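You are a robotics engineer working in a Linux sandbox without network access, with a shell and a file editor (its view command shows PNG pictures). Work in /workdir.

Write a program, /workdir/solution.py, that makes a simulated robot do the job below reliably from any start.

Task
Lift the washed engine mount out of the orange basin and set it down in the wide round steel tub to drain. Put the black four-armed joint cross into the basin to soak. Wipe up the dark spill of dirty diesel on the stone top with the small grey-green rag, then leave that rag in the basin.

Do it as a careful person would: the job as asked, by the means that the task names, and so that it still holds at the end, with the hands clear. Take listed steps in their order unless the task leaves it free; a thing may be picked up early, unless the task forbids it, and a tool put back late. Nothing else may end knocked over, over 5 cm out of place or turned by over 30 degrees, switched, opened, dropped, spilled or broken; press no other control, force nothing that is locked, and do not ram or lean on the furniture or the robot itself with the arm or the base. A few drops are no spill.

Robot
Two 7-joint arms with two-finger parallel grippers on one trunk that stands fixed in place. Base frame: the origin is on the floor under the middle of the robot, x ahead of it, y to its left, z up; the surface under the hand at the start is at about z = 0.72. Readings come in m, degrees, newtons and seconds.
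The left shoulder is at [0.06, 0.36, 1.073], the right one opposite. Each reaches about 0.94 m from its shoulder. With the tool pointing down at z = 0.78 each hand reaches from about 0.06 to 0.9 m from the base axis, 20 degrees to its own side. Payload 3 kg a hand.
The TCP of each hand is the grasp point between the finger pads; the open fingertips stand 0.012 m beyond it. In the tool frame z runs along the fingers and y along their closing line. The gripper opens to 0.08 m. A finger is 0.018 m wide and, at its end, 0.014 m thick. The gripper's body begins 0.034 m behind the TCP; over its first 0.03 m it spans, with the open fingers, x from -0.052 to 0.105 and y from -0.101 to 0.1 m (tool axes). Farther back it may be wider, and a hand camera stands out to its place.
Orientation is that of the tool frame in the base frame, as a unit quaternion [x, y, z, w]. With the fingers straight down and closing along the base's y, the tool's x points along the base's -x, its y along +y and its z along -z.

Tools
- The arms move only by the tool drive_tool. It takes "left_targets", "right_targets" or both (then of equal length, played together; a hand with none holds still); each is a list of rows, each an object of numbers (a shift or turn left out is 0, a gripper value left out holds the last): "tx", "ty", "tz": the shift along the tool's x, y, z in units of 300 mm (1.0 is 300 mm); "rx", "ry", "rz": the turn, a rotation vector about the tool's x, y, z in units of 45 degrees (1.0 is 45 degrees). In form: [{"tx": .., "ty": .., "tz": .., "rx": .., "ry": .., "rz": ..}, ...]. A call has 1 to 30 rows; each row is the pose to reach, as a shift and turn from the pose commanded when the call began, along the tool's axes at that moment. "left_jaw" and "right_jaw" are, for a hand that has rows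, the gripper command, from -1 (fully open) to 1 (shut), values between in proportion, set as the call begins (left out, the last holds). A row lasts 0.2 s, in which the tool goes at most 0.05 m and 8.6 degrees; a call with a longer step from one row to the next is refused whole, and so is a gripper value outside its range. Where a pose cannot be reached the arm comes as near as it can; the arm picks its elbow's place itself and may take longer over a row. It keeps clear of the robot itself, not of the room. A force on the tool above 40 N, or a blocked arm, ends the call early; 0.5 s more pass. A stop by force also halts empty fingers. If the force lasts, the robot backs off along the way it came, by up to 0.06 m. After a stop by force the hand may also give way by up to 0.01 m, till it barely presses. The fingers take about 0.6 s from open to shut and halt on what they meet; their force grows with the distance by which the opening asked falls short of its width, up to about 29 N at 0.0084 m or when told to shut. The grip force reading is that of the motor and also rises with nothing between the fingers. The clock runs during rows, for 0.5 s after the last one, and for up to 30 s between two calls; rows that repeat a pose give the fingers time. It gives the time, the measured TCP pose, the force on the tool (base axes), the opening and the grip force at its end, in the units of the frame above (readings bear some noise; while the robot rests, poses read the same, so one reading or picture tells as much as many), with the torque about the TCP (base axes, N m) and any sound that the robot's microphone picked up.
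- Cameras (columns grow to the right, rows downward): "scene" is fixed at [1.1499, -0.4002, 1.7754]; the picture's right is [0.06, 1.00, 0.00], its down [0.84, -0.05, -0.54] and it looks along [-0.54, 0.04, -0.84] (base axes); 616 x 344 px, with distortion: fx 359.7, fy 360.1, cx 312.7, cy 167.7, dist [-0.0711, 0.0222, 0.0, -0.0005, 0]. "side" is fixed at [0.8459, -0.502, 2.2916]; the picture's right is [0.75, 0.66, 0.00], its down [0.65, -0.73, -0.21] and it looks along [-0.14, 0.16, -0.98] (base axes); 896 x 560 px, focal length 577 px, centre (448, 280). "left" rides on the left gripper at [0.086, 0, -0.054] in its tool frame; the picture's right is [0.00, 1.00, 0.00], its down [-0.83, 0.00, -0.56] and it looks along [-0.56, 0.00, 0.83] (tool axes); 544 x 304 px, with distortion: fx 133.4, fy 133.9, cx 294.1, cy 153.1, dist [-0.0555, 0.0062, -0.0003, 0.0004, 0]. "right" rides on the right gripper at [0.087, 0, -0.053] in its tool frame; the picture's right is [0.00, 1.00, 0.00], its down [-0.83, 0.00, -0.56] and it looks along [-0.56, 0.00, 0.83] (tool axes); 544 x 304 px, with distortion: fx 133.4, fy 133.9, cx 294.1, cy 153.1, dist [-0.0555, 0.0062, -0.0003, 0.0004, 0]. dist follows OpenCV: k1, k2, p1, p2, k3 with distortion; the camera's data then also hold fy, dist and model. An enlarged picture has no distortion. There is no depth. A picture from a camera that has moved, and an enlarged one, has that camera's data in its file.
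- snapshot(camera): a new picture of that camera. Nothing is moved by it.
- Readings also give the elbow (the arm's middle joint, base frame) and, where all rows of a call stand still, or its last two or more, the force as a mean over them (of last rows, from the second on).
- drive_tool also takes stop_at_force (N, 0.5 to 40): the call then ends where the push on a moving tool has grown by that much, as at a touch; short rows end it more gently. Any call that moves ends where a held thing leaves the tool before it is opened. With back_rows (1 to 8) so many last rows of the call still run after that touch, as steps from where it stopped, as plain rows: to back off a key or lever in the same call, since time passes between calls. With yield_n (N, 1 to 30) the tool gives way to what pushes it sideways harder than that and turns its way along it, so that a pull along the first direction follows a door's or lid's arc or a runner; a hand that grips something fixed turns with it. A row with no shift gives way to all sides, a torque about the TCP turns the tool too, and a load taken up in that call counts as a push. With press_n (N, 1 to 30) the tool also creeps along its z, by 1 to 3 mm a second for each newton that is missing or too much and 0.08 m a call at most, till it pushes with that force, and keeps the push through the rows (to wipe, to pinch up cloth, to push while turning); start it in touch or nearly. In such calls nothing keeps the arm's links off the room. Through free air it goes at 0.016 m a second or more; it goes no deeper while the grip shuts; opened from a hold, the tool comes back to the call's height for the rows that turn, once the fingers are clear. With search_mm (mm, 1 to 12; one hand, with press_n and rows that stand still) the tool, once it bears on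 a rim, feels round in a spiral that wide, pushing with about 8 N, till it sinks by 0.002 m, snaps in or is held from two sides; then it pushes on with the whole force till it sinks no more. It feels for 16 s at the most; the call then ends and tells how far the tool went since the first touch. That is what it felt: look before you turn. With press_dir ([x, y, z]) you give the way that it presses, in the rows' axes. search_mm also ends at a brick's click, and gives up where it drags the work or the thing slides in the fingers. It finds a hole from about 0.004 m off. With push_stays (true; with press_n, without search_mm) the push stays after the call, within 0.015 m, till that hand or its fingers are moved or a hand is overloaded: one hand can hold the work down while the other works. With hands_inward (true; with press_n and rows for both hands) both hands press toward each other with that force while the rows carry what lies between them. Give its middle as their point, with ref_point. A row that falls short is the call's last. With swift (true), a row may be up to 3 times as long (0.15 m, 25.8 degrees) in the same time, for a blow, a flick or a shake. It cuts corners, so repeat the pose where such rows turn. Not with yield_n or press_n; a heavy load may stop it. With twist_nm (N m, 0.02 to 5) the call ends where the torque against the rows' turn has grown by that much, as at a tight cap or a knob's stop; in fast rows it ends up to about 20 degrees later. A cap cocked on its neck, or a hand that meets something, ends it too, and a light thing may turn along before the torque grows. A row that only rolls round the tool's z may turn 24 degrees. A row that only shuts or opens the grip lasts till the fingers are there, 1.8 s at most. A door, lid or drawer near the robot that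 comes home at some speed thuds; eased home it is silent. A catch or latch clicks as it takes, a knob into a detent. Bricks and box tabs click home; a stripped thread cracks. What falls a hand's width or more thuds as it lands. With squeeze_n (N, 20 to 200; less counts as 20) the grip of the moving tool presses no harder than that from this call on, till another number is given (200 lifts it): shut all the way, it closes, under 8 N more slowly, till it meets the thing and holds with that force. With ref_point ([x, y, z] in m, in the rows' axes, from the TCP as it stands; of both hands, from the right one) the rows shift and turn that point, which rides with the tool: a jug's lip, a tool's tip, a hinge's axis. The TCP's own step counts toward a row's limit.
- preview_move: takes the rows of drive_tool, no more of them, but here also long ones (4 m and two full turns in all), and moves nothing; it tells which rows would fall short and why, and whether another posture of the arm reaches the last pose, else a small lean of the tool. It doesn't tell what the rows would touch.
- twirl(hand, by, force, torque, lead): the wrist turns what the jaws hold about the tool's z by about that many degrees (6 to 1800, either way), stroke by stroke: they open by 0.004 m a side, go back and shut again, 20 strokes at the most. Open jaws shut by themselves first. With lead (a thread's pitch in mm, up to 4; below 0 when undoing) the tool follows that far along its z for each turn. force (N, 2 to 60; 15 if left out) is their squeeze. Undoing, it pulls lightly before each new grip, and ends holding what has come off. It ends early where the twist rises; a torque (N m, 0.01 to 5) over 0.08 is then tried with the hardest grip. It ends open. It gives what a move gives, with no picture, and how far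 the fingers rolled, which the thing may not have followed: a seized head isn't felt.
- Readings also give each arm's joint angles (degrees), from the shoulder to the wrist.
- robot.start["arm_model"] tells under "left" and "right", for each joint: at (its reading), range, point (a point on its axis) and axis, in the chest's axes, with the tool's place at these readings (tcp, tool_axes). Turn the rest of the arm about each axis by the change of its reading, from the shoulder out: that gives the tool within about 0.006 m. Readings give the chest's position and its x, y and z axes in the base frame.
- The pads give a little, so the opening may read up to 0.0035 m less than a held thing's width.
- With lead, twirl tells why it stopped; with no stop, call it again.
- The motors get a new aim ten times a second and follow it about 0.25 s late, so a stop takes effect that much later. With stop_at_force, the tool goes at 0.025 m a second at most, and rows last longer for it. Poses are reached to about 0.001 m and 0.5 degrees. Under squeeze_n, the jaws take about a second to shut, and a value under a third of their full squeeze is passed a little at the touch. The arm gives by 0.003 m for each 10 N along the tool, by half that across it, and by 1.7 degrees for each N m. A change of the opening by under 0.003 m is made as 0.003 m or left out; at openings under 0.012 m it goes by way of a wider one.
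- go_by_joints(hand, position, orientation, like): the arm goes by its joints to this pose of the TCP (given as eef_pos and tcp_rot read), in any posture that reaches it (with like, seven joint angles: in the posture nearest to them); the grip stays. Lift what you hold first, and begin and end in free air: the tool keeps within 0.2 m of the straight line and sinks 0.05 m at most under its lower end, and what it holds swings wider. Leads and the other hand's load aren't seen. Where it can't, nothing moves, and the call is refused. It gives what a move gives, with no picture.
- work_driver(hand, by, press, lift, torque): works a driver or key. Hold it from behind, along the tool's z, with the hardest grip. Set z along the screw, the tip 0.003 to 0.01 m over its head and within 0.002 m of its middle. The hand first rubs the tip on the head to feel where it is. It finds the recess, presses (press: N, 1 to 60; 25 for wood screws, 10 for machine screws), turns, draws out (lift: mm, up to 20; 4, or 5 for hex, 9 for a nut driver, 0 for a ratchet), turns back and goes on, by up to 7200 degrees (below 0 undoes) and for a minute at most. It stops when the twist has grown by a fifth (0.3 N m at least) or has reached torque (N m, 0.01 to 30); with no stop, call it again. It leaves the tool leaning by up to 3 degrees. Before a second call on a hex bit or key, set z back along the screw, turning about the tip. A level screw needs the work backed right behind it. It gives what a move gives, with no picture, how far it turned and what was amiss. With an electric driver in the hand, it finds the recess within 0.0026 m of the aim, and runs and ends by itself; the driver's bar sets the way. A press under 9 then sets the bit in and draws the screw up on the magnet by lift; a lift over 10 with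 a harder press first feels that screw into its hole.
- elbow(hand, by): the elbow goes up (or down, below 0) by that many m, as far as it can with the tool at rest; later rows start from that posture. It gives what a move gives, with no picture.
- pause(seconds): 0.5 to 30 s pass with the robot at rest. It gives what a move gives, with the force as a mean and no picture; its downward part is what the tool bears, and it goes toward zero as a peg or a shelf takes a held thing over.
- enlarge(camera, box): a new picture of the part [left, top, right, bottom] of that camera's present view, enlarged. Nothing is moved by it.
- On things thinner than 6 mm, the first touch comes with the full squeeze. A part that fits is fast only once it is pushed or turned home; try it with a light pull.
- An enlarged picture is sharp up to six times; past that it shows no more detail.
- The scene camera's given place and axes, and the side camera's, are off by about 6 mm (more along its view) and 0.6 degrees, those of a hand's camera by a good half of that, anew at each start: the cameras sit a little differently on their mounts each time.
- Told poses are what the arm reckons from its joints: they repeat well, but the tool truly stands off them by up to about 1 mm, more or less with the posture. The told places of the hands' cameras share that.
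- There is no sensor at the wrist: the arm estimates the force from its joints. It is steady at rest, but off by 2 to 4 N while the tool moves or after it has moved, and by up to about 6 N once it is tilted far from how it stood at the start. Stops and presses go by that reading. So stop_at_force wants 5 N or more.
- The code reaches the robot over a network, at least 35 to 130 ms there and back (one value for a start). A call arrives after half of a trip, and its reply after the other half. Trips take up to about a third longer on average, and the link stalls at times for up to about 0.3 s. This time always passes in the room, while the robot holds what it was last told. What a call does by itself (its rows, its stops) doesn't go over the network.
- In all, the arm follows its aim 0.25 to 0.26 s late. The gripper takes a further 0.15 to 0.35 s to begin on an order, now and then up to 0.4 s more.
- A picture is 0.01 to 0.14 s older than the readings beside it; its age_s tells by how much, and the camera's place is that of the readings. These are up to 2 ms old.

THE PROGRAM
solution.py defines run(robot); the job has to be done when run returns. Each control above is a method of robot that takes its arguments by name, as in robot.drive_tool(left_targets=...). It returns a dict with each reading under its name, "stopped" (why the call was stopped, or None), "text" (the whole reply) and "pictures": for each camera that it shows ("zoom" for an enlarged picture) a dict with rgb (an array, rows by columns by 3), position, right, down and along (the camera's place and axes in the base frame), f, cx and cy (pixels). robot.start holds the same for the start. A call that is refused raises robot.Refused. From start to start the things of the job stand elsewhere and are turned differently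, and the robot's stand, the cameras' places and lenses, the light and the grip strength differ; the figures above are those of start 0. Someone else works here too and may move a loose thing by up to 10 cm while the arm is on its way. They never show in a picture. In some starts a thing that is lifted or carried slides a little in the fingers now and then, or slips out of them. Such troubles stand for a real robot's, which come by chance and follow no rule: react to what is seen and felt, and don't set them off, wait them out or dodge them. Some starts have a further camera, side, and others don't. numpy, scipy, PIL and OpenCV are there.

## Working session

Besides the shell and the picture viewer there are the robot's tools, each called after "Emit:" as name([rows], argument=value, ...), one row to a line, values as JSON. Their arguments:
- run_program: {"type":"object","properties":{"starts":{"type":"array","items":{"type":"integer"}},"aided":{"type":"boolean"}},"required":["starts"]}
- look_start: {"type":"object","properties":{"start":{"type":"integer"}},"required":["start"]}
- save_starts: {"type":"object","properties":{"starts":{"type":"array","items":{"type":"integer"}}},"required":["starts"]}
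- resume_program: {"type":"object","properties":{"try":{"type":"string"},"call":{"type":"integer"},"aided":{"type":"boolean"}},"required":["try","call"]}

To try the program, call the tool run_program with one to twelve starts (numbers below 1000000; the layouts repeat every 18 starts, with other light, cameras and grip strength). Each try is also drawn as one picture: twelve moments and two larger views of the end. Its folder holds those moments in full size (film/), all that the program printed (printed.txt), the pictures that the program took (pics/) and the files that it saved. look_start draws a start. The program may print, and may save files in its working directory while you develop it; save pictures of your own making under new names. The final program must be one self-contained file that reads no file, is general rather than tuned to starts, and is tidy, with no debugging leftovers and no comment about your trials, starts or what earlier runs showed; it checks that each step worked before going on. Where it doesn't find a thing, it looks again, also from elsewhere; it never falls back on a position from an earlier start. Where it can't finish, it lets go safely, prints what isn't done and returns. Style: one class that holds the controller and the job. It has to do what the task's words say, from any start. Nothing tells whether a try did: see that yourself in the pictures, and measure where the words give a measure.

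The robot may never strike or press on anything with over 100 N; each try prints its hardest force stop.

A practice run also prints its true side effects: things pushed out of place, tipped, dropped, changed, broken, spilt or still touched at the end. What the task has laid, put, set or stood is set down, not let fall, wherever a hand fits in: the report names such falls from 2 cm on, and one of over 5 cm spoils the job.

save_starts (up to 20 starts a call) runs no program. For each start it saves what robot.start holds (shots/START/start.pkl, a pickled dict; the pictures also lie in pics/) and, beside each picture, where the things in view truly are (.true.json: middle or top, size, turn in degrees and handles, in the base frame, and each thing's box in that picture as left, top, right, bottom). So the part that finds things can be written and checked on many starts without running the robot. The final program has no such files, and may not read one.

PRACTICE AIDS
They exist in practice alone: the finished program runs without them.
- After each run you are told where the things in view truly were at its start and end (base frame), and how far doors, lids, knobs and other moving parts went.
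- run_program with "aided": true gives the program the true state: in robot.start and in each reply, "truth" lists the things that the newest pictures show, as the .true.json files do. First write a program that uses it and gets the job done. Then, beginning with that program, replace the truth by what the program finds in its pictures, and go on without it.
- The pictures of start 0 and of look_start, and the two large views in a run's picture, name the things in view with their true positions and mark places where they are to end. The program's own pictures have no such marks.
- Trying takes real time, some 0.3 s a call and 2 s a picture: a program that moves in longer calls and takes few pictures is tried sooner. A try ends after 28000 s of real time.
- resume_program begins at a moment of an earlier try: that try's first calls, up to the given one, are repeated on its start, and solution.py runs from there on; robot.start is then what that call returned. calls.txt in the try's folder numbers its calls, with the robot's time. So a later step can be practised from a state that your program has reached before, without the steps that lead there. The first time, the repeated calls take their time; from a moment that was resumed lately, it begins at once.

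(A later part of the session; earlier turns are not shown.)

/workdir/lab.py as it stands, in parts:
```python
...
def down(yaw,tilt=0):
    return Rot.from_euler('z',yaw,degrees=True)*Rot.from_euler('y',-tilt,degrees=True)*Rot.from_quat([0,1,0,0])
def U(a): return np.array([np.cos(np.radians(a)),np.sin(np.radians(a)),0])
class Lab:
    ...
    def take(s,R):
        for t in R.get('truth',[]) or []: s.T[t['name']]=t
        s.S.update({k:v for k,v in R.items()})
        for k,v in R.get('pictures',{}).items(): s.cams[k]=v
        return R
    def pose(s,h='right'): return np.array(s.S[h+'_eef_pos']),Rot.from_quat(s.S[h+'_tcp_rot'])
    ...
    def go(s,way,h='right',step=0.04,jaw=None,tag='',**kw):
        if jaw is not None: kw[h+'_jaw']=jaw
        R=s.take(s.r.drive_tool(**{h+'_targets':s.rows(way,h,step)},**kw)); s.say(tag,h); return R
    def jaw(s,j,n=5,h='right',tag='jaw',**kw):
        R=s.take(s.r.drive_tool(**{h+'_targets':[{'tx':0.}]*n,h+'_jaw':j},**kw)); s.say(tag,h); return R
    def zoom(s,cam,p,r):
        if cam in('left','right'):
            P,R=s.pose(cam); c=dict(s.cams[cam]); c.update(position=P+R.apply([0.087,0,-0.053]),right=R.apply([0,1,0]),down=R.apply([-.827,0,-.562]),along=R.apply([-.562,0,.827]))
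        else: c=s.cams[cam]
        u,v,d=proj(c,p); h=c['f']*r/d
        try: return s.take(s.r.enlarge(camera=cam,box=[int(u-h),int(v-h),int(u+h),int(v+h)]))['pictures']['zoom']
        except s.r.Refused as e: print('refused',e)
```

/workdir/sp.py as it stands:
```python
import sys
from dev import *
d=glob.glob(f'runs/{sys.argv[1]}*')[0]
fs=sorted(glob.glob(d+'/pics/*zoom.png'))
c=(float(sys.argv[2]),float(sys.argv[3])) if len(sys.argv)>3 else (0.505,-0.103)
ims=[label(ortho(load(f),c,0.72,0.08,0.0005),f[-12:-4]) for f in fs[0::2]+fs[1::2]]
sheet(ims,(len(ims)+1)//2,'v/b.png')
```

```bash
cd /workdir; python3 sp.py 009; grep -E "wipe|touch" runs/009*/printed.txt | cut -c1-130
```

```text
touch        t=33.6 p=[0.5056, -0.1027, 0.7357] F=[0.5, 0.8, 2.5] Tq=[-0.04, 0.14, 0.01] o=0.0121 g=0.0 stop=stopped in row 9 (rig
wipe         t=38.8 p=[0.5042, -0.1036, 0.735] F=[-0.3, -2.8, 6.0] Tq=[-0.02, -0.08, 0.13] o=0.0121 g=0.7 stop=None
wipe         t=43.9 p=[0.506, -0.1032, 0.7353] F=[1.4, -3.4, 7.2] Tq=[-0.01, 0.06, 0.15] o=0.0121 g=0.3 stop=None
touch        t=50.5 p=[0.5035, -0.1138, 0.7322] F=[-0.7, 0.3, 3.3] Tq=[0.09, 0.1, 0.19] o=0.0801 g=0.1 stop=stopped in row 6 (righ
touch        t=72.7 p=[0.5055, -0.1024, 0.7355] F=[-2.0, -0.2, 4.2] Tq=[-0.09, -0.07, 0.18] o=0.0121 g=0.6 stop=stopped in row 10 
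wipe         t=77.8 p=[0.5052, -0.104, 0.7352] F=[-1.7, -1.5, 4.9] Tq=[-0.01, -0.07, 0.16] o=0.0121 g=0.7 stop=None
wipe         t=82.8 p=[0.5048, -0.1022, 0.7354] F=[0.0, -2.0, 4.9] Tq=[0.11, -0.02, 0.22] o=0.0121 g=0.3 stop=None
touch        t=89.0 p=[0.5051, -0.1066, 0.7321] F=[-0.4, 0.8, 0.9] Tq=[-0.06, 0.07, 0.14] o=0.0799 g=0.0 stop=stopped in row 5 (ri
touch        t=110.8 p=[0.5052, -0.1026, 0.7356] F=[0.8, 1.9, 4.4] Tq=[-0.02, 0.06, 0.08] o=0.0119 g=0.5 stop=stopped in row 10 (r
wipe         t=115.8 p=[0.5054, -0.1041, 0.7355] F=[-0.4, -0.5, 4.5] Tq=[0.0, 0.01, 0.25] o=0.0119 g=0.1 stop=None
wipe         t=120.9 p=[0.5057, -0.1029, 0.7354] F=[0.3, -1.7, 4.7] Tq=[0.04, 0.03, 0.1] o=0.0119 g=0.7 stop=None
touch        t=127.5 p=[0.5049, -0.1056, 0.7322] F=[-0.7, 1.2, 2.8] Tq=[-0.04, 0.13, 0.08] o=0.0799 g=0.1 stop=stopped in row 6 (r
```

View /workdir/v/b.png

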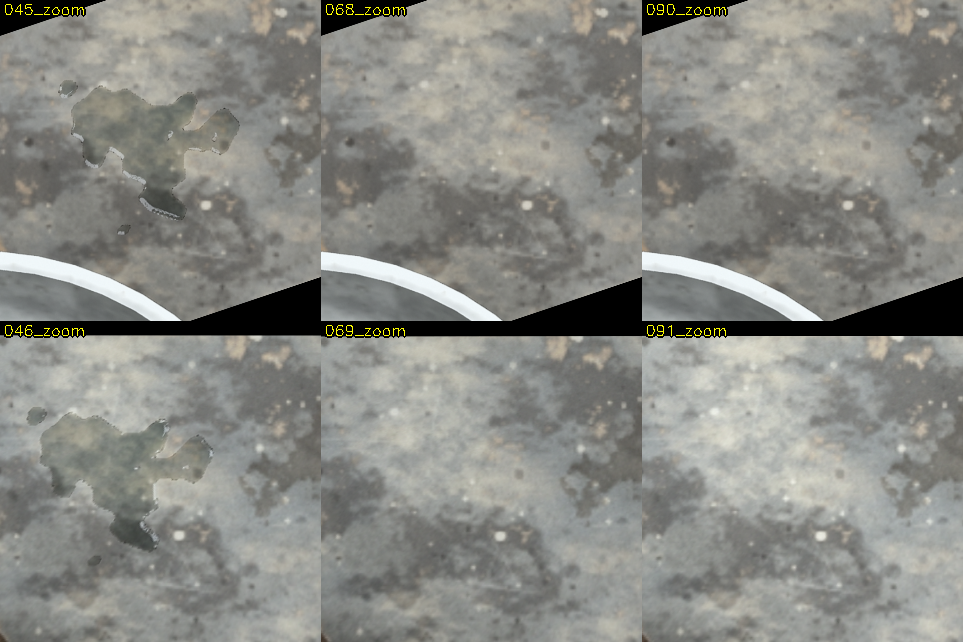

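```bash
cd /workdir; cat > exp6.py <<'E'
def run(robot):
    L=Lab(robot); T=L.T
    def show(n):
        t=T[n]; print('   ',n,t['centre'],t.get('yaw'),t.get('tilt'),t.get('foot_top_z'),t.get('corners'))
    def fresh(n):
        L.take(robot.snapshot(camera='right')); show(n); return dict(T[n])
    def Z(tag,cam,p,r):
        L.zoom(cam,p,r); L.n+=1; print('PIC',tag,cam)
        import json; json.dump({'tag':tag,'cam':cam,'truth':L.S.get('truth'),'pos':list(map(float,L.cams['zoom']['position'])),'f':L.cams['zoom']['f']},open(f'z{L.n:02d}.json','w'))
    L.go([([0.38,0.30,1.15],down(-45))],'left',tag='park')
    tub=np.array(T['catch tub']['centre']); basin=np.array(T['wash basin']['centre']); rag0=np.array(T['small rag']['centre']); sp=rag0+[-0.017,-0.128,0]
    for y in (-0.55,-0.25,0.0):
        L.go([([0.42,y,1.12],down(0))],tag='survey'); L.take(robot.snapshot(camera='right'))
        Z('survey','right',[0.5,y,0.72],0.22)
    Z('rag','left',rag0+[0,-.07,0],0.15); Z('rag','scene',rag0+[0,-.07,0],0.15); Z('mount','scene',basin,0.2)
    for k in range(3):
        m=T['engine mount']; c=np.array(m['centre'])-0.017*U(m['yaw']-90); Q=down((m['yaw']+90)%180-90)
        L.go([([c[0],c[1],1.05],Q)],tag='above'); Z('mount','right',[c[0],c[1],0.86],0.14)
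        L.go([([c[0],c[1],0.92],Q)],tag='hover'); Z('mount','right',[c[0],c[1],0.86],0.1)
        if np.linalg.norm(np.array(T['engine mount']['centre'])-m['centre'])>0.005: print('MOVED mount before hover'); continue
        L.go([([c[0],c[1],0.835],Q)],step=0.005,tag='down',stop_at_force=8)
        if np.linalg.norm(np.array(fresh('engine mount')['centre'])-m['centre'])>0.005:
            print('MOVED mount in descent'); L.go([([c[0],c[1],0.95],Q)],tag='up'); continue
        break
    L.jaw(1)
    L.go([([c[0],c[1],1.0],Q)],step=0.02,tag='lift'); fresh('engine mount')
    d=tub[:2]-[0.06,-0.36]; r=np.linalg.norm(d); t=tub[:2]-d/r*np.clip(r-0.78,0,0.05)
    if L.S['right_opening']>0.03:
        L.go([([t[0],t[1],1.0],down(0))],step=0.025,tag='carry'); fresh('engine mount'); show('catch tub')
    if L.S['right_opening']>0.03 and not L.S['stopped']:
        L.go([([t[0],t[1],0.865],down(0))],step=0.02,tag='lower',stop_at_force=10); fresh('engine mount')
        if not L.S['stopped']: L.go([([t[0],t[1],0.82],down(0))],step=0.002,tag='touch',stop_at_force=8)
    else: print('LOST mount')
    L.jaw(-1)
    p=L.pose()[0]; L.go([([p[0],p[1],1.0],None)],step=0.025,tag='up'); fresh('engine mount')
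    Z('mount_tub','right',[p[0],p[1],0.8],0.15)
    N='universal joint cross'
    for k in range(3):
        x=T[N]; c=np.array(x['centre']); 
        near=min((basin,0.2225),(tub,0.156),key=lambda o:np.linalg.norm(o[0][:2]-c[:2])-o[1])[0]; a=np.degrees(np.arctan2(*(near-c)[1::-1]))
        yaw=a+(x['yaw']+45-a+45)%90-45; Q=down(yaw)
        L.go([([c[0],c[1],0.98],Q)],tag='above'); Z('cross','right',c,0.14)
        L.go([([c[0],c[1],0.80],Q)],tag='hover'); Z('cross','right',c,0.08)
        if np.linalg.norm(np.array(T[N]['centre'])-c)>0.005: print('MOVED cross before hover'); continue
        L.go([([c[0],c[1],0.736],Q)],step=0.005,tag='down',stop_at_force=8)
        if np.linalg.norm(np.array(fresh(N)['centre'])-c)>0.005:
            print('MOVED cross in descent'); L.go([([c[0],c[1],0.95],Q)],tag='up'); continue
        break
    L.jaw(1)
    L.go([([c[0],c[1],0.91],Q)],step=0.02,tag='lift'); fresh(N)
    b=basin+[0.04,0,0]
    if L.S['right_opening']>0.02:
        L.go([([b[0],b[1],0.91],down(0))],step=0.03,tag='carry'); fresh(N); show('wash basin')
    if L.S['right_opening']>0.02 and not L.S['stopped']:
        L.go([([b[0],b[1],0.765],down(0))],step=0.02,tag='lower')
        L.go([([b[0],b[1],0.72],down(0))],step=0.002,tag='touch',stop_at_force=6)
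    else: print('LOST cross')
    L.jaw(-0.6)
    p=L.pose()[0]; L.go([([p[0],p[1],0.95],None)],step=0.03,tag='up',jaw=None); fresh(N)
    Z('basin','right',basin,0.15)
    N='small rag'
    for k in range(3):
        x=T[N]; c=np.array(x['centre']); K=np.array(x['corners']); e=max(K[1]-K[0],K[2]-K[1],key=np.linalg.norm); Q=down((np.degrees(np.arctan2(e[1],e[0]))+90)%180-90)
        L.go([([c[0],c[1],0.98],Q)],tag='above',jaw=-1); Z('rag','right',c+[0,-.05,0],0.14)
        L.go([([c[0],c[1],0.80],Q)],tag='hover'); Z('rag','right',c,0.08)
        if np.linalg.norm(np.array(T[N]['centre'])-c)>0.005: print('MOVED rag before hover'); continue
        L.go([([c[0],c[1],0.734],Q)],step=0.005,tag='down',stop_at_force=8)
        if np.linalg.norm(np.array(fresh(N)['centre'])-c)>0.005:
            print('MOVED rag in descent'); L.go([([c[0],c[1],0.95],Q)],tag='up'); continue
        break
    L.jaw(1)
    L.go([([c[0],c[1],0.92],Q)],step=0.02,tag='lift'); fresh(N); Z('spill','right',sp,0.1); Z('spill','scene',sp,0.1); Z('spill','left',sp,0.1)
    L.go([([basin[0],basin[1]+0.05,0.92],down(0))],step=0.03,tag='carry'); fresh(N)
    L.go([([basin[0],basin[1]+0.05,0.765],down(0))],step=0.02,tag='lower'); fresh(N)
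    L.jaw(-0.5)
    p=L.pose()[0]; L.go([([p[0],p[1],0.98],None)],step=0.03,tag='up'); fresh(N); Z('basin','right',basin,0.15)
    print('\n'*3+'.'*2500)
E
cat lab.py exp6.py > solution.py
```

```text
(no output)
```

Emit:
run_program(starts=[2,3,5], aided=true)

```text
start 2: the program ran to its end; ended at 105 s after 68 calls; force stops 0; side effects: none; picture: runs/010_start2/film.png
truly, at the start (base frame, m): engine mount middle [0.667, -0.631, 0.793], turned 120.0 degrees; catch tub middle [0.675, -0.213, 0.76], turned -2.0 degrees; universal joint cross middle [0.451, -0.314, 0.733], turned 0.0 degrees; wash basin middle [0.62, -0.634, 0.789], turned -90.0 degrees; small rag middle [0.472, 0.025, 0.729], its own corners [[0.439, -0.015, 0.72], [0.441, -0.015, 0.72], [0.44, -0.016, 0.723], [0.44, -0.012, 0.728]], 23% lying open; mount bracket middle [0.6, 0.132, 0.745], turned -90.0 degrees
truly, at the end (base frame, m): engine mount middle [0.676, -0.197, 0.793], turned -180.0 degrees; catch tub middle [0.675, -0.213, 0.76], turned -2.0 degrees; universal joint cross middle [0.66, -0.634, 0.737], turned -45.0 degrees; wash basin middle [0.62, -0.634, 0.789], turned -90.0 degrees; small rag middle [0.618, -0.585, 0.74], its own corners [[0.568, -0.612, 0.736], [0.571, -0.612, 0.736], [0.571, -0.611, 0.738], [0.571, -0.603, 0.743]], 19% lying open; emery paper middle [0.557, -0.607, 0.733], its own corners [[0.551, -0.637, 0.724], [0.589, -0.604, 0.724], [0.56, -0.577, 0.724], [0.525, -0.611, 0.73]], 87% lying open; wash rag middle [0.579, -0.725, 0.733], its own corners [[0.55, -0.753, 0.75], [0.612, -0.754, 0.74], [0.609, -0.695, 0.724], [0.548, -0.693, 0.729]], 97% lying open; stud nut middle [0.64, -0.185, 0.832], turned -180.0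 degrees; stud nut middle [0.712, -0.185, 0.832], turned -180.0 degrees
........................................................................................................................................................................................................................................................................................................................................................................................................................................................................................................................................................................................................................................................................................................................................................................................................................................................................................................................................................................................................................................................................................................................................................................................................................................................................................................................................................................................................................................................................................................................................................................................................................................................................................................................................................................................................................................................................................................................................................................................................................................................................................................................................................................................................................................................................................................................................................................................................................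...........................................................................................................................................................................

start 3: the program ran to its end; ended at 94 s after 68 calls; force stops 0; side effects: none; picture: runs/010_start3/film.png
truly, at the start (base frame, m): engine mount middle [0.617, -0.657, 0.793], turned 120.0 degrees; catch tub middle [0.7, -0.27, 0.76], turned -90.0 degrees; universal joint cross middle [0.388, -0.344, 0.733], turned 155.0 degrees; wash basin middle [0.57, -0.66, 0.789], turned -90.0 degrees; small rag middle [0.422, 0.025, 0.729], its own corners [[0.389, -0.015, 0.72], [0.391, -0.015, 0.72], [0.39, -0.016, 0.723], [0.39, -0.012, 0.728]], 23% lying open; stud nut middle [0.61, -0.62, 0.832], turned 120.0 degrees; emery paper middle [0.507, -0.632, 0.734], its own corners [[0.501, -0.662, 0.724], [0.538, -0.629, 0.724], [0.512, -0.603, 0.724], [0.475, -0.636, 0.73]], 85% lying open; mount bracket middle [0.55, 0.106, 0.745], turned -90.0 degrees; stud nut middle [0.646, -0.682, 0.832], turned 120.0 degrees
truly, at the end (base frame, m): engine mount middle [0.701, -0.254, 0.793], turned 180.0 degrees; catch tub middle [0.7, -0.27, 0.76], turned -90.0 degrees; universal joint cross middle [0.61, -0.661, 0.737], turned -135.0 degrees; wash basin middle [0.57, -0.66, 0.789], turned -90.0 degrees; small rag middle [0.569, -0.612, 0.74], its own corners [[0.517, -0.637, 0.736], [0.521, -0.638, 0.735], [0.521, -0.636, 0.737], [0.521, -0.629, 0.743]], 19% lying open; emery paper middle [0.506, -0.632, 0.733], its own corners [[0.501, -0.662, 0.724], [0.538, -0.628, 0.724], [0.508, -0.601, 0.724], [0.473, -0.637, 0.731]], 88% lying open; wash rag middle [0.529, -0.75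, 0.733], its own corners [[0.5, -0.778, 0.75], [0.562, -0.78, 0.74], [0.559, -0.721, 0.724], [0.497, -0.719, 0.729]], 98% lying open; stud nut middle [0.665, -0.241, 0.832], turned 180.0 degrees; stud nut middle [0.737, -0.241, 0.832], turned 180.0 degrees
..............................................................................................................................................................................................................................................................................................................................................................................................................................................................................................................................................................................................................................................................................................................................................................................................................................................................................................................................................................................................................................................................................................................................................................................................................................................................................................................................................................................................................................................................................................................................................................................................................................................................................................................................................................................................................................................................................................................................................................................................................................................................................................................................................................................................................................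.....................................................................................................................................................................................................................................................................................................................................................................

start 5: the program ran to its end; ended at 100 s after 68 calls; force stops 0; side effects: none; picture: runs/010_start5/film.png
truly, at the start (base frame, m): engine mount middle [0.617, -0.46, 0.793], turned 120.0 degrees; catch tub middle [0.704, -0.02, 0.76], turned 90.0 degrees; universal joint cross middle [0.34, -0.273, 0.733], turned -90.0 degrees; wash basin middle [0.57, -0.463, 0.789], turned -90.0 degrees; small rag middle [0.422, 0.025, 0.729], its own corners [[0.389, -0.015, 0.72], [0.391, -0.015, 0.72], [0.39, -0.016, 0.723], [0.39, -0.012, 0.728]], 23% lying open; stud nut middle [0.61, -0.423, 0.832], turned 120.0 degrees; emery paper middle [0.508, -0.436, 0.734], its own corners [[0.501, -0.465, 0.724], [0.538, -0.432, 0.724], [0.512, -0.406, 0.724], [0.475, -0.439, 0.73]], 83% lying open; stud nut middle [0.646, -0.485, 0.832], turned 120.0 degrees; wash rag middle [0.529, -0.554, 0.733], its own corners [[0.5, -0.582, 0.75], [0.561, -0.584, 0.741], [0.559, -0.524, 0.724], [0.497, -0.523, 0.729]], 96% lying open
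truly, at the end (base frame, m): engine mount middle [0.705, -0.003, 0.793], turned 180.0 degrees; catch tub middle [0.704, -0.02, 0.76], turned 89.0 degrees; universal joint cross middle [0.61, -0.463, 0.737], turned -45.0 degrees; wash basin middle [0.57, -0.463, 0.789], turned -90.0 degrees; small rag middle [0.569, -0.416, 0.739], its own corners [[0.52, -0.443, 0.733], [0.524, -0.443, 0.733], [0.522, -0.443, 0.735], [0.522, -0.437, 0.741]], 20% lying open; emery paper middle [0.506, -0.436, 0.733], its own corners [[0.499, -0.466, 0.724], [0.537, -0.434, 0.724], [0.509, -0.406, 0.724], [0.473, -0.44, 0.731]], 87% lying open; wash rag middle [0.529, -0.554, 0.733], its own corners [[0.5, -0.582, 0.75], [0.561, -0.584, 0.741], [0.559, -0.524, 0.724], [0.497, -0.523, 0.729]], 96% lying open; mount bracket middle [0.55, 0.303, 0.745], turned -90.0 degrees
.........................................................................................................................................................................................................................................................................................................................................................................................................................................................................................................................................................................................................................................................................................................................................................................................................................................................................................................................................................................................................................................................................................................................................................................................................................................................................................................................................................................................................................................................................................................................................................................................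..........................................................................................................................................................................................................................................................................................................................................................................................................................................................................................................................................................................................................................................................................................................................................................................................................................................................................................................................................................................................................
```

```bash
cd /workdir; sed -i "/'\.'\*2500/d" exp6.py; cat >> lab.py <<'E'
_log=open('log.txt','w')
import builtins
def print(*a,**k): builtins.print(*a,file=_log,flush=True)
E
cat lab.py exp6.py > solution.py; grep -E "MOVED|LOST" runs/010*/printed.txt; ls runs/010_start2
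```

```text
calls.txt
film
film.png
pics
printed.txt
solution.py
z01.json
z02.json
z03.json
z04.json
z05.json
z06.json
z07.json
z08.json
z09.json
z10.json
z11.json
z12.json
z13.json
z14.json
z15.json
z16.json
z17.json
z18.json
```

Emit:
run_program(starts=[0,1,6,7,8,9,10,11,12,13,14,15], aided=true)

```text
start 0: the program ran to its end; ended at 95 s after 68 calls; force stops 0; side effects: none; picture: runs/011_start0/film.png
truly, at the start (base frame, m): engine mount middle [0.738, -0.517, 0.793], turned 120.0 degrees; catch tub middle [0.688, -0.05, 0.76], turned 4.0 degrees; universal joint cross middle [0.352, -0.368, 0.733], turned 163.0 degrees; wash basin middle [0.691, -0.52, 0.789], turned -90.0 degrees; small rag middle [0.472, 0.025, 0.729], its own corners [[0.439, -0.015, 0.72], [0.441, -0.015, 0.72], [0.44, -0.016, 0.723], [0.44, -0.012, 0.728]], 23% lying open
truly, at the end (base frame, m): engine mount middle [0.688, -0.031, 0.793], turned -180.0 degrees; catch tub middle [0.688, -0.05, 0.76], turned 4.0 degrees; universal joint cross middle [0.731, -0.519, 0.737], turned -135.0 degrees; wash basin middle [0.691, -0.52, 0.789], turned -90.0 degrees; small rag middle [0.702, -0.484, 0.749], its own corners [[0.695, -0.445, 0.724], [0.718, -0.455, 0.73], [0.631, -0.486, 0.74], [0.671, -0.431, 0.728]], 42% lying open; emery paper middle [0.629, -0.493, 0.734], its own corners [[0.622, -0.522, 0.724], [0.66, -0.489, 0.724], [0.634, -0.463, 0.724], [0.597, -0.496, 0.73]], 81% lying open; wash rag middle [0.65, -0.611, 0.733], its own corners [[0.621, -0.639, 0.75], [0.683, -0.64, 0.74], [0.68, -0.581, 0.724], [0.619, -0.579, 0.729]], 97% lying open

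start 1: the program ran to its end; ended at 108 s after 68 calls; force stops 0; side effects: none; picture: runs/011_start1/film.png
truly, at the start (base frame, m): engine mount middle [0.617, -0.685, 0.793], turned 120.0 degrees; catch tub middle [0.716, -0.238, 0.76], turned 82.0 degrees; universal joint cross middle [0.428, -0.315, 0.733], turned 40.0 degrees; wash basin middle [0.57, -0.688, 0.789], turned -90.0 degrees; small rag middle [0.422, -0.025, 0.729], its own corners [[0.389, -0.065, 0.72], [0.391, -0.065, 0.72], [0.39, -0.066, 0.723], [0.39, -0.062, 0.728]], 23% lying open; mount bracket middle [0.55, 0.079, 0.745], turned -90.0 degrees
truly, at the end (base frame, m): engine mount middle [0.717, -0.221, 0.793], turned 180.0 degrees; catch tub middle [0.716, -0.238, 0.76], turned 82.0 degrees; universal joint cross middle [0.61, -0.689, 0.737], turned 45.0 degrees; wash basin middle [0.57, -0.688, 0.789], turned -90.0 degrees; small rag middle [0.57, -0.639, 0.74], its own corners [[0.519, -0.665, 0.735], [0.522, -0.665, 0.735], [0.522, -0.664, 0.737], [0.522, -0.658, 0.742]], 20% lying open; emery paper middle [0.507, -0.66, 0.733], its own corners [[0.501, -0.69, 0.724], [0.539, -0.657, 0.724], [0.51, -0.629, 0.724], [0.475, -0.664, 0.73]], 87% lying open; wash rag middle [0.529, -0.779, 0.733], its own corners [[0.5, -0.807, 0.75], [0.562, -0.808, 0.74], [0.559, -0.749, 0.724], [0.497, -0.748, 0.729]], 95% lying open

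start 6: the program ran to its end; ended at 102 s after 68 calls; force stops 0; side effects: none; picture: runs/011_start6/film.png
truly, at the start (base frame, m): engine mount middle [0.756, -0.617, 0.793], turned 120.0 degrees; catch tub middle [0.674, -0.148, 0.76], turned 90.0 degrees; universal joint cross middle [0.39, -0.54, 0.733], turned 111.0 degrees; wash basin middle [0.709, -0.62, 0.789], turned -90.0 degrees; small rag middle [0.422, -0.075, 0.729], its own corners [[0.389, -0.115, 0.72], [0.391, -0.115, 0.72], [0.39, -0.116, 0.723], [0.39, -0.112, 0.728]], 23% lying open; mount bracket middle [0.689, 0.147, 0.745], turned -90.0 degrees
truly, at the end (base frame, m): engine mount middle [0.675, -0.132, 0.793], turned 180.0 degrees; catch tub middle [0.674, -0.148, 0.76], turned 90.0 degrees; universal joint cross middle [0.748, -0.62, 0.737], turned 135.0 degrees; wash basin middle [0.709, -0.62, 0.789], turned -90.0 degrees; small rag middle [0.708, -0.573, 0.74], its own corners [[0.659, -0.6, 0.734], [0.661, -0.6, 0.734], [0.662, -0.599, 0.737], [0.662, -0.595, 0.742]], 19% lying open; emery paper middle [0.645, -0.594, 0.733], its own corners [[0.638, -0.623, 0.724], [0.677, -0.592, 0.724], [0.65, -0.563, 0.724], [0.612, -0.596, 0.731]], 86% lying open; wash rag middle [0.668, -0.711, 0.733], its own corners [[0.639, -0.739, 0.75], [0.7, -0.741, 0.74], [0.698, -0.681, 0.724], [0.636, -0.68, 0.729]], 98% lying open; pebble middle [0.954, -0.816, 0.724], turned -71.0 degrees

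start 7: the program crashed; ended at 47 s after 39 calls; force stops 1, the hardest at 47 N; side effects: joint cross is still touched; picture: runs/011_start7/film.png
truly, at the start (base frame, m): engine mount middle [0.717, -0.467, 0.793], turned 120.0 degrees; catch tub middle [0.8, -0.08, 0.76], turned -90.0 degrees; universal joint cross middle [0.301, -0.194, 0.733], turned -30.0 degrees; wash basin middle [0.67, -0.47, 0.789], turned -90.0 degrees; small rag middle [0.422, 0.075, 0.729], its own corners [[0.389, 0.035, 0.72], [0.391, 0.035, 0.72], [0.39, 0.034, 0.723], [0.39, 0.038, 0.728]], 23% lying open; emery paper middle [0.607, -0.442, 0.734], its own corners [[0.601, -0.472, 0.724], [0.638, -0.439, 0.724], [0.612, -0.413, 0.724], [0.575, -0.446, 0.73]], 82% lying open
truly, at the end (base frame, m): engine mount middle [0.709, -0.469, 0.793], turned 121.0 degrees; catch tub middle [0.8, -0.08, 0.76], turned -90.0 degrees; universal joint cross middle [0.715, -0.468, 0.888], turned 45.0 degrees; wash basin middle [0.67, -0.47, 0.789], turned -90.0 degrees; small rag middle [0.422, 0.075, 0.729], its own corners [[0.389, 0.035, 0.72], [0.391, 0.035, 0.72], [0.39, 0.034, 0.723], [0.39, 0.038, 0.728]], 23% lying open; emery paper middle [0.607, -0.442, 0.734], its own corners [[0.601, -0.472, 0.724], [0.638, -0.439, 0.724], [0.612, -0.413, 0.724], [0.575, -0.446, 0.73]], 83% lying open; wash rag middle [0.629, -0.561, 0.733], its own corners [[0.6, -0.588, 0.75], [0.662, -0.59, 0.74], [0.659, -0.531, 0.724], [0.598, -0.529, 0.729]], 98% lying open; pebble middle [0.955, -0.666, 0.724], turned -71.0 degrees; pebble middle [0.95, -0.727, 0.725], turned 53.0 degrees
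Traceback (most recent call last):
  File "solution.py", line 102, in run
    L.go([([b[0],b[1],0.72],down(0))],step=0.002,tag='touch',stop_at_force=6)
    ~~~~^^^^^^^^^^^^^^^^^^^^^^^^^^^^^^^^^^^^^^^^^^^^^^^^^^^^^^^^^^^^^^^^^^^^^
  File "solution.py", line 34, in go
    R=s.take(s.r.drive_tool(**{h+'_targets':s.rows(way,h,step)},**kw)); s.say(tag,h); return R
             ~~~~~~~~~~~~~~^^^^^^^^^^^^^^^^^^^^^^^^^^^^^^^^^^^^^^^^^^
Refused: the rows must be a list of 1 to 30 entries

start 8: the program ran to its end; ended at 101 s after 68 calls; force stops 0; side effects: none; picture: runs/011_start8/film.png
truly, at the start (base frame, m): engine mount middle [0.753, -0.467, 0.793], turned 120.0 degrees; catch tub middle [0.731, -0.036, 0.76], turned 170.0 degrees; universal joint cross middle [0.354, -0.286, 0.733], turned 138.0 degrees; wash basin middle [0.706, -0.47, 0.789], turned -90.0 degrees; small rag middle [0.472, 0.075, 0.729], its own corners [[0.439, 0.035, 0.72], [0.441, 0.035, 0.72], [0.44, 0.034, 0.723], [0.44, 0.038, 0.728]], 23% lying open
truly, at the end (base frame, m): engine mount middle [0.732, -0.019, 0.793], turned 180.0 degrees; catch tub middle [0.731, -0.036, 0.76], turned 170.0 degrees; universal joint cross middle [0.746, -0.471, 0.737], turned 135.0 degrees; wash basin middle [0.706, -0.47, 0.789], turned -90.0 degrees; small rag middle [0.706, -0.423, 0.74], its own corners [[0.655, -0.45, 0.734], [0.659, -0.45, 0.734], [0.659, -0.449, 0.736], [0.66, -0.442, 0.743]], 19% lying open; emery paper middle [0.644, -0.443, 0.733], its own corners [[0.637, -0.473, 0.724], [0.675, -0.44, 0.724], [0.648, -0.412, 0.724], [0.611, -0.446, 0.73]], 86% lying open; wash rag middle [0.665, -0.561, 0.733], its own corners [[0.636, -0.589, 0.75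], [0.698, -0.59, 0.741], [0.695, -0.531, 0.724], [0.634, -0.53, 0.729]], 98% lying open; stud nut middle [0.696, -0.007, 0.832], turned 180.0 degrees; stud nut middle [0.768, -0.007, 0.832], turned 180.0 degrees

start 9: the program ran to its end; ended at 86 s after 68 calls; force stops 2, the hardest at 40 N; side effects: spilled 7 ml or g; something was spilt; picture: runs/011_start9/film.png
truly, at the start (base frame, m): engine mount middle [0.797, -0.617, 0.793], turned 120.0 degrees; catch tub middle [0.799, -0.189, 0.76], turned 98.0 degrees; universal joint cross middle [0.426, -0.53, 0.733], turned -139.0 degrees; wash basin middle [0.75, -0.62, 0.789], turned -90.0 degrees; small rag middle [0.522, -0.075, 0.729], its own corners [[0.489, -0.115, 0.72], [0.491, -0.115, 0.72], [0.49, -0.116, 0.723], [0.49, -0.112, 0.728]], 23% lying open
truly, at the end (base frame, m): engine mount middle [0.8, -0.171, 0.793], turned -180.0 degrees; catch tub middle [0.799, -0.189, 0.76], turned 98.0 degrees; universal joint cross middle [0.489, -0.543, 0.733], turned -122.0 degrees; wash basin middle [0.752, -0.62, 0.789], turned -90.0 degrees; small rag middle [0.748, -0.573, 0.739], its own corners [[0.697, -0.599, 0.737], [0.7, -0.601, 0.736], [0.699, -0.599, 0.738], [0.701, -0.595, 0.742]], 20% lying open; emery paper middle [0.691, -0.593, 0.733], its own corners [[0.684, -0.622, 0.724], [0.723, -0.59, 0.724], [0.695, -0.562, 0.724], [0.659, -0.597, 0.729]], 86% lying open; emery paper middle [0.694, -0.636, 0.73], its own corners [[0.682, -0.663, 0.724], [0.724, -0.636, 0.724], [0.706, -0.609, 0.724], [0.664, -0.636, 0.724]], 91% lying open; wash rag middle [0.713, -0.711, 0.733], its own corners [[0.684, -0.739, 0.749], [0.746, -0.74, 0.74], [0.742, -0.68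, 0.724], [0.681, -0.68, 0.729]], 97% lying open; pebble middle [0.584, 0.571, 0.952], turned 42.0 degrees; stud nut middle [0.764, -0.159, 0.832], turned -180.0 degrees; stud nut middle [0.836, -0.158, 0.832], turned -180.0 degrees

start 10: the program ran to its end; ended at 87 s after 64 calls; force stops 0; side effects: none; picture: runs/011_start10/film.png
truly, at the start (base frame, m): engine mount middle [0.617, -0.656, 0.793], turned 120.0 degrees; catch tub middle [0.656, -0.25, 0.76], turned -85.0 degrees; universal joint cross middle [0.34, -0.469, 0.733], turned -90.0 degrees; wash basin middle [0.57, -0.659, 0.789], turned -90.0 degrees; small rag middle [0.422, 0.025, 0.729], its own corners [[0.389, -0.015, 0.72], [0.391, -0.015, 0.72], [0.39, -0.016, 0.723], [0.39, -0.012, 0.728]], 23% lying open; stud nut middle [0.61, -0.619, 0.832], turned 120.0 degrees; emery paper middle [0.507, -0.632, 0.734], its own corners [[0.501, -0.661, 0.724], [0.538, -0.628, 0.724], [0.512, -0.602, 0.724], [0.475, -0.636, 0.73]], 85% lying open; stud nut middle [0.646, -0.681, 0.832], turned 120.0 degrees; wash rag middle [0.529, -0.75, 0.733], its own corners [[0.5, -0.778, 0.75], [0.561, -0.78, 0.74], [0.559, -0.721, 0.724], [0.497, -0.719, 0.729]], 96% lying open
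truly, at the end (base frame, m): engine mount middle [0.658, -0.233, 0.793], turned -180.0 degrees; catch tub middle [0.656, -0.25, 0.76], turned -85.0 degrees; universal joint cross middle [0.338, -0.469, 0.733], turned -89.0 degrees; wash basin middle [0.57, -0.659, 0.789], turned -90.0 degrees; small rag middle [0.569, -0.618, 0.739], its own corners [[0.515, -0.64, 0.735], [0.517, -0.641, 0.735], [0.518, -0.64, 0.737], [0.52, -0.633, 0.743]], 20% lying open; emery paper middle [0.505, -0.633, 0.733], its own corners [[0.499, -0.663, 0.724], [0.537, -0.631, 0.724], [0.509, -0.603, 0.724], [0.473, -0.636, 0.731]], 87% lying open; wash rag middle [0.529, -0.75, 0.733], its own corners [[0.5, -0.778, 0.75], [0.561, -0.78, 0.74], [0.559, -0.721, 0.724], [0.497, -0.719, 0.729]], 96% lying open; stud nut middle [0.622, -0.221, 0.832], turned -180.0 degrees; stud nut middle [0.694, -0.221, 0.832], turned -180.0 degrees

start 11: the program ran to its end; ended at 96 s after 68 calls; force stops 0; side effects: none; picture: runs/011_start11/film.png
truly, at the start (base frame, m): engine mount middle [0.617, -0.549, 0.793], turned 120.0 degrees; catch tub middle [0.7, -0.162, 0.76], turned -90.0 degrees; universal joint cross middle [0.364, -0.239, 0.733], turned -77.0 degrees; wash basin middle [0.57, -0.552, 0.789], turned -90.0 degrees; small rag middle [0.422, 0.025, 0.729], its own corners [[0.389, -0.015, 0.72], [0.391, -0.015, 0.72], [0.39, -0.016, 0.723], [0.39, -0.012, 0.728]], 23% lying open; stud nut middle [0.61, -0.512, 0.832], turned 120.0 degrees; mount bracket middle [0.55, 0.215, 0.745], turned -90.0 degrees
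truly, at the end (base frame, m): engine mount middle [0.7, -0.145, 0.793], turned 180.0 degrees; catch tub middle [0.7, -0.162, 0.76], turned -90.0 degrees; universal joint cross middle [0.61, -0.552, 0.737], turned -45.0 degrees; wash basin middle [0.57, -0.552, 0.789], turned -90.0 degrees; small rag middle [0.569, -0.503, 0.739], its own corners [[0.517, -0.529, 0.735], [0.521, -0.53, 0.735], [0.521, -0.53, 0.736], [0.521, -0.524, 0.741]], 19% lying open; emery paper middle [0.506, -0.525, 0.733], its own corners [[0.501, -0.555, 0.724], [0.538, -0.521, 0.724], [0.509, -0.493, 0.724], [0.474, -0.529, 0.731]], 89% lying open; wash rag middle [0.529, -0.643, 0.733], its own corners [[0.5, -0.671, 0.75], [0.562, -0.673, 0.741], [0.559, -0.613, 0.724], [0.497, -0.612, 0.729]], 97% lying open; stud nut middle [0.664, -0.133, 0.832], turned 180.0 degrees; stud nut middle [0.736, -0.133, 0.832], turned 180.0 degrees

start 12: the program ran to its end; ended at 86 s after 64 calls; force stops 0; side effects: joint cross was dropped, not set down; universal joint cross was let fall 9 cm into its place; picture: runs/011_start12/film.png
truly, at the start (base frame, m): engine mount middle [0.617, -0.598, 0.793], turned 120.0 degrees; catch tub middle [0.702, -0.128, 0.76], turned 90.0 degrees; universal joint cross middle [0.455, -0.287, 0.733], turned -118.0 degrees; wash basin middle [0.57, -0.601, 0.789], turned -90.0 degrees; small rag middle [0.422, 0.075, 0.729], its own corners [[0.389, 0.035, 0.72], [0.391, 0.035, 0.72], [0.39, 0.034, 0.723], [0.39, 0.038, 0.728]], 23% lying open; stud nut middle [0.61, -0.561, 0.832], turned 120.0 degrees; mount bracket middle [0.55, 0.166, 0.745], turned -90.0 degrees; emery paper middle [0.507, -0.574, 0.734], its own corners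 [[0.5, -0.603, 0.724], [0.538, -0.57, 0.724], [0.512, -0.544, 0.724], [0.475, -0.577, 0.73]], 83% lying open; stud nut middle [0.646, -0.623, 0.832], turned 120.0 degrees
truly, at the end (base frame, m): engine mount middle [0.703, -0.111, 0.793], turned 180.0 degrees; catch tub middle [0.702, -0.128, 0.76], turned 90.0 degrees; universal joint cross middle [0.47, -0.263, 0.733], turned -38.0 degrees; wash basin middle [0.57, -0.601, 0.789], turned -90.0 degrees; small rag middle [0.569, -0.556, 0.739], its own corners [[0.52, -0.58, 0.733], [0.52, -0.581, 0.733], [0.52, -0.58, 0.735], [0.521, -0.575, 0.741]], 19% lying open; emery paper middle [0.506, -0.574, 0.733], its own corners [[0.5, -0.603, 0.724], [0.537, -0.571, 0.724], [0.509, -0.543, 0.724], [0.473, -0.577, 0.731]], 88% lying open; wash rag middle [0.529, -0.692, 0.733], its own corners [[0.5, -0.72, 0.75], [0.561, -0.722, 0.741], [0.559, -0.662, 0.724], [0.497, -0.661, 0.729]], 96% lying open

start 13: the program ran to its end; ended at 97 s after 68 calls; force stops 0; side effects: none; picture: runs/011_start13/film.png
truly, at the start (base frame, m): engine mount middle [0.667, -0.607, 0.793], turned 120.0 degrees; catch tub middle [0.75, -0.22, 0.76], turned -90.0 degrees; universal joint cross middle [0.485, -0.267, 0.733], turned -22.0 degrees; wash basin middle [0.62, -0.61, 0.789], turned -90.0 degrees; small rag middle [0.472, 0.025, 0.729], its own corners [[0.439, -0.015, 0.72], [0.441, -0.015, 0.72], [0.44, -0.016, 0.723], [0.44, -0.012, 0.728]], 23% lying open; stud nut middle [0.66, -0.57, 0.832], turned 120.0 degrees; emery paper middle [0.557, -0.583, 0.734], its own corners [[0.551, -0.612, 0.724], [0.588, -0.579, 0.724], [0.562, -0.553, 0.724], [0.525, -0.586, 0.73]], 83% lying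 open; stud nut middle [0.696, -0.632, 0.832], turned 120.0 degrees
truly, at the end (base frame, m): engine mount middle [0.751, -0.203, 0.793], turned -180.0 degrees; catch tub middle [0.75, -0.22, 0.76], turned -90.0 degrees; universal joint cross middle [0.66, -0.61, 0.737], turned -45.0 degrees; wash basin middle [0.62, -0.61, 0.789], turned -90.0 degrees; small rag middle [0.62, -0.562, 0.739], its own corners [[0.57, -0.588, 0.734], [0.573, -0.589, 0.733], [0.573, -0.588, 0.735], [0.573, -0.582, 0.74]], 20% lying open; emery paper middle [0.556, -0.583, 0.733], its own corners [[0.55, -0.613, 0.724], [0.588, -0.58, 0.724], [0.557, -0.551, 0.724], [0.523, -0.587, 0.731]], 91% lying open; wash rag middle [0.579, -0.701, 0.733], its own corners [[0.55, -0.729, 0.75], [0.612, -0.731, 0.74], [0.609, -0.671, 0.724], [0.547, -0.67, 0.729]], 97% lying open; stud nut middle [0.715, -0.19, 0.832], turned -180.0 degrees; stud nut middle [0.787, -0.19, 0.832], turned -180.0 degrees

start 14: the program ran to its end; ended at 95 s after 68 calls; force stops 0; side effects: none; picture: runs/011_start14/film.png
truly, at the start (base frame, m): engine mount middle [0.617, -0.519, 0.793], turned 120.0 degrees; catch tub middle [0.7, -0.132, 0.76], turned -90.0 degrees; universal joint cross middle [0.34, -0.332, 0.733], turned -90.0 degrees; wash basin middle [0.57, -0.522, 0.789], turned -90.0 degrees; small rag middle [0.422, -0.025, 0.729], its own corners [[0.389, -0.065, 0.72], [0.391, -0.065, 0.72], [0.39, -0.066, 0.723], [0.39, -0.062, 0.728]], 23% lying open; stud nut middle [0.61, -0.482, 0.832], turned 120.0 degrees; mount bracket middle [0.55, 0.245, 0.745], turned -90.0 degrees; emery paper middle [0.507, -0.495, 0.734], its own corners [[0.501, -0.524,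 0.724], [0.538, -0.491, 0.724], [0.512, -0.465, 0.724], [0.475, -0.498, 0.73]], 82% lying open; stud nut middle [0.646, -0.544, 0.832], turned 120.0 degrees
truly, at the end (base frame, m): engine mount middle [0.701, -0.115, 0.793], turned -180.0 degrees; catch tub middle [0.7, -0.132, 0.76], turned -90.0 degrees; universal joint cross middle [0.61, -0.522, 0.737], turned -45.0 degrees; wash basin middle [0.57, -0.522, 0.789], turned -90.0 degrees; small rag middle [0.569, -0.475, 0.74], its own corners [[0.518, -0.502, 0.733], [0.522, -0.503, 0.733], [0.522, -0.502, 0.735], [0.522, -0.496, 0.741]], 19% lying open; emery paper middle [0.506, -0.495, 0.733], its own corners [[0.501, -0.525, 0.724], [0.538, -0.491, 0.724], [0.508, -0.464, 0.724], [0.473, -0.499, 0.731]], 90% lying open; wash rag middle [0.529, -0.613, 0.733], its own corners [[0.5, -0.64, 0.75], [0.561, -0.643, 0.741], [0.559, -0.583, 0.724], [0.497, -0.582, 0.729]], 95% lying open; pebble middle [0.484, 0.621, 0.952], turned 42.0 degrees; stud nut middle [0.665, -0.103, 0.832], turned -180.0 degrees; stud nut middle [0.737, -0.103, 0.832], turned -180.0 degrees

start 15: the program ran to its end; ended at 99 s after 68 calls; force stops 0; side effects: none; picture: runs/011_start15/film.png
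truly, at the start (base frame, m): engine mount middle [0.748, -0.467, 0.793], turned 120.0 degrees; catch tub middle [0.831, -0.08, 0.76], turned -90.0 degrees; universal joint cross middle [0.328, -0.387, 0.733], turned 111.0 degrees; wash basin middle [0.701, -0.47, 0.789], turned -90.0 degrees; small rag middle [0.422, 0.075, 0.729], its own corners [[0.389, 0.035, 0.72], [0.391, 0.035, 0.72], [0.39, 0.034, 0.723], [0.39, 0.038, 0.728]], 23% lying open
truly, at the end (base frame, m): engine mount middle [0.793, -0.076, 0.793], turned -180.0 degrees; catch tub middle [0.831, -0.08, 0.76], turned -90.0 degrees; universal joint cross middle [0.741, -0.471, 0.737], turned 135.0 degrees; wash basin middle [0.701, -0.47, 0.789], turned -90.0 degrees; small rag middle [0.701, -0.423, 0.74], its own corners [[0.65, -0.449, 0.734], [0.654, -0.449, 0.734], [0.654, -0.448, 0.736], [0.654, -0.442, 0.741]], 20% lying open; emery paper middle [0.637, -0.443, 0.733], its own corners [[0.632, -0.473, 0.724], [0.669, -0.44, 0.724], [0.64, -0.412, 0.724], [0.605, -0.447, 0.731]], 88% lying open; wash rag middle [0.66, -0.56, 0.733], its own corners [[0.631, -0.588, 0.75], [0.693, -0.59, 0.74], [0.69, -0.531, 0.724], [0.629, -0.529, 0.729]], 97% lying open; stud nut middle [0.757, -0.064, 0.832], turned -180.0 degrees; stud nut middle [0.829, -0.064, 0.832], turned -180.0 degrees; pebble middle [0.955, -0.666, 0.724], turned -71.0 degrees
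truly, parts that move: ball stud turns from 0 (shut) to 22 (open) degrees: -0 at the start, -0 to -0 on the way, -0 at the end
```

```bash
cd /workdir; grep -E "MOVED|LOST" runs/011*/log.txt; c(){ grep -v PIC | sed -e 's/Tq=\[[^]]*\]//' -e 's/stopped in row//' | cut -c1-170; }; echo 7; sed -n '/^hover/,$p' runs/011_start7/log.txt | c | head -14; echo 9; sed -n '/PIC mount_tub/,/PIC basin/p' runs/011_start9/log.txt | c| head -9; echo 10;  sed -n '/PIC mount_tub/,/PIC basin/p' runs/011_start10/log.txt | c | sed -n 3,8p; echo 12;  sed -n '/PIC mount_tub/,/PIC basin/p' runs/011_start12/log.txt | c| sed -n 3,8p; echo 0; tail -12 runs/011_start0/log.txt | c; grep -h "^jaw" runs/011*/log.txt | grep -v "g=0\.[0-9] " | sed 's/.*o=//;s/stop.*//' | tr '\n' ' '
```

```text
runs/011_start10/log.txt:LOST cross
runs/011_start12/log.txt:LOST cross
runs/011_start7/log.txt:LOST mount
runs/011_start9/log.txt:MOVED cross before hover
runs/011_start9/log.txt:LOST cross
7
hover        t=15.5 p=[0.7032, -0.4755, 0.9205] F=[0.8, -0.7, 0.1]  o=0.0801 g=0.0 stop=None
down         t=19.8 p=[0.7017, -0.4759, 0.8342] F=[-0.4, 0.1, 1.0]  o=0.0801 g=0.0 stop=None
    engine mount [0.717, -0.467, 0.793] 120.0 90 [0.724, 0.862] None
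jaw          t=21.8 p=[0.7022, -0.4754, 0.8343] F=[1.7, 1.7, 0.9]  o=0.0501 g=30.9 stop=None
lift         t=23.5 p=[0.7016, -0.4762, 0.9285] F=[-0.1, -0.1, 0.5]  o=0.0 g=21.5 stop= 6 (right hand): the held thing left the tool; the commanded pose is now the measur
    engine mount [0.709, -0.469, 0.793] 118.0 90 [0.724, 0.862] None
LOST mount
jaw          t=25.7 p=[0.7018, -0.4761, 0.9284] F=[0.1, 0.1, 0.3]  o=0.0798 g=0.0 stop=None
up           t=26.9 p=[0.701, -0.4762, 0.9991] F=[-1.0, -0.5, 0.1]  o=0.0798 g=0.1 stop=None
    engine mount [0.709, -0.469, 0.793] 118.0 90 [0.724, 0.862] None
above        t=30.2 p=[0.3015, -0.1943, 0.9797] F=[0.0, -0.7, 0.1]  o=0.0798 g=0.1 stop=None
hover        t=32.8 p=[0.3004, -0.1934, 0.8011] F=[-0.8, 0.4, 0.8]  o=0.0798 g=0.0 stop=None
down         t=36.3 p=[0.3009, -0.1938, 0.736] F=[-0.2, 0.1, 1.1]  o=0.0798 g=0.0 stop=None
    universal joint cross [0.301, -0.194, 0.733] -30.0 0 [0.72, 0.746] None
9
above        t=47.7 p=[0.4251, -0.5274, 0.981] F=[-0.9, 0.8, 0.2]  o=0.0799 g=0.1 stop=None
hover        t=50.0 p=[0.4257, -0.5308, 0.7995] F=[-0.4, 0.6, 1.5]  o=0.0799 g=0.0 stop=None
MOVED cross before hover
above        t=51.9 p=[0.4897, -0.5434, 0.9801] F=[-1.6, 0.2, 0.6]  o=0.0799 g=0.1 stop=None
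hover        t=53.7 p=[0.4892, -0.5423, 0.8201] F=[-0.6, 0.6, 0.8]  o=0.0799 g=0.1 stop= 5 (right hand): the force on the tool passed its limit at 40 N (the readings are 
down         t=55.0 p=[0.4898, -0.5432, 0.814] F=[-1.2, 0.5, 1.8]  o=0.0799 g=0.1 stop= 3 (right hand): the force on the tool changed by as much as was asked; the command
    universal joint cross [0.489, -0.543, 0.733] -122.0 0 [0.72, 0.746] None
jaw          t=57.6 p=[0.489, -0.5429, 0.8142] F=[-0.9, 1.0, 1.7]  o=0.0 g=30.5 stop=None
lift         t=59.2 p=[0.4888, -0.5429, 0.9093] F=[-0.6, 0.4, -0.2]  o=0.0 g=31.4 stop=None
10
down         t=52.0 p=[0.3399, -0.4688, 0.7347] F=[-0.9, -0.3, -0.1]  o=0.0799 g=0.1 stop=None
    universal joint cross [0.34, -0.469, 0.733] -90.0 0 [0.72, 0.746] None
jaw          t=54.1 p=[0.3398, -0.4688, 0.7347] F=[-1.0, -0.5, 0.7]  o=0.0494 g=32.5 stop=None
lift         t=55.5 p=[0.3396, -0.4695, 0.8102] F=[-0.2, -1.5, 0.0]  o=0.0 g=26.3 stop= 4 (right hand): the held thing left the tool; the commanded pose is now the measur
    universal joint cross [0.338, -0.469, 0.733] -89.0 0 [0.72, 0.746] None
LOST cross
12
down         t=52.1 p=[0.4551, -0.2873, 0.7359] F=[0.6, -1.6, 0.5]  o=0.0799 g=0.1 stop=None
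    universal joint cross [0.455, -0.287, 0.733] -118.0 0 [0.72, 0.746] None
jaw          t=54.3 p=[0.4552, -0.2873, 0.736] F=[1.1, -1.4, 0.3]  o=0.0494 g=28.7 stop=None
lift         t=56.5 p=[0.4554, -0.2875, 0.898] F=[-0.3, -0.5, 1.0]  o=0.0 g=4.8 stop= 9 (right hand): the held thing left the tool; the commanded pose is now the measured
    universal joint cross [0.469, -0.264, 0.739] -38.0 169 [0.714, 0.764] None
LOST cross
0
    small rag [0.475, 0.026, 0.828] None None None [[0.515, 0.053, 0.786], [0.451, 0.067, 0.823], [0.414, 0.03, 0.821], [0.494, -0.029, 0.774]]
carry        t=88.1 p=[0.6896, -0.4703, 0.9191] F=[0.0, 0.4, 0.3]  o=0.0001 g=29.2 stop=None
    small rag [0.685, -0.467, 0.822] None None None [[0.737, -0.461, 0.783], [0.693, -0.424, 0.821], [0.639, -0.442, 0.82], [0.64, -0.517, 0.762]]
lower        t=90.4 p=[0.6905, -0.4704, 0.7647] F=[-0.8, 0.8, 0.9]  o=0.0001 g=28.8 stop=None
    small rag [0.701, -0.481, 0.747] None None None [[0.755, -0.526, 0.762], [0.694, -0.413, 0.735], [0.631, -0.478, 0.738], [0.651, -0.53, 0.745]]
jaw          t=92.8 p=[0.6905, -0.4703, 0.7646] F=[-0.5, 0.6, 0.8]  o=0.0595 g=0.0 stop=None
up           t=95.0 p=[0.6901, -0.4702, 0.9805] F=[0.2, 0.3, -0.9]  o=0.0595 g=0.1 stop=None
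    small rag [0.702, -0.484, 0.749] None None None [[0.759, -0.526, 0.76], [0.699, -0.411, 0.736], [0.631, -0.486, 0.74], [0.657, -0.54, 0.74]]
0.0501 g=28.8  0.0495 g=29.2  0.0001 g=29.3  0.0499 g=29.0  0.0493 g=28.3  0.0061 g=3.7  0.05 g=33.5  0.0494 g=32.5  0.0046 g=32.6  0.0499 g=43.4  0.0491 g=43.4  0.0059 g=6.2  0.0499 g=28.6  0.0494 g=28.7  0.0048 g=29.1  0.05 g=26.0  0.0494 g=26.6  0.0049 g=26.0  0.05 g=21.0  0.0497 g=20.2  0.0049 g=20.9  0.0499 g=31.5  0.0495 g=31.5  0.0059 g=6.0  0.0499 g=41.0  0.0492 g=40.7  0.0043 g=41.4  0.0501 g=30.9  0.0495 g=30.7  0.0499 g=34.7  0.0491 g=34.8  0.0047 g=35.3  0.0502 g=40.6  0.0 g=30.5  0.005 g=17.2  
```

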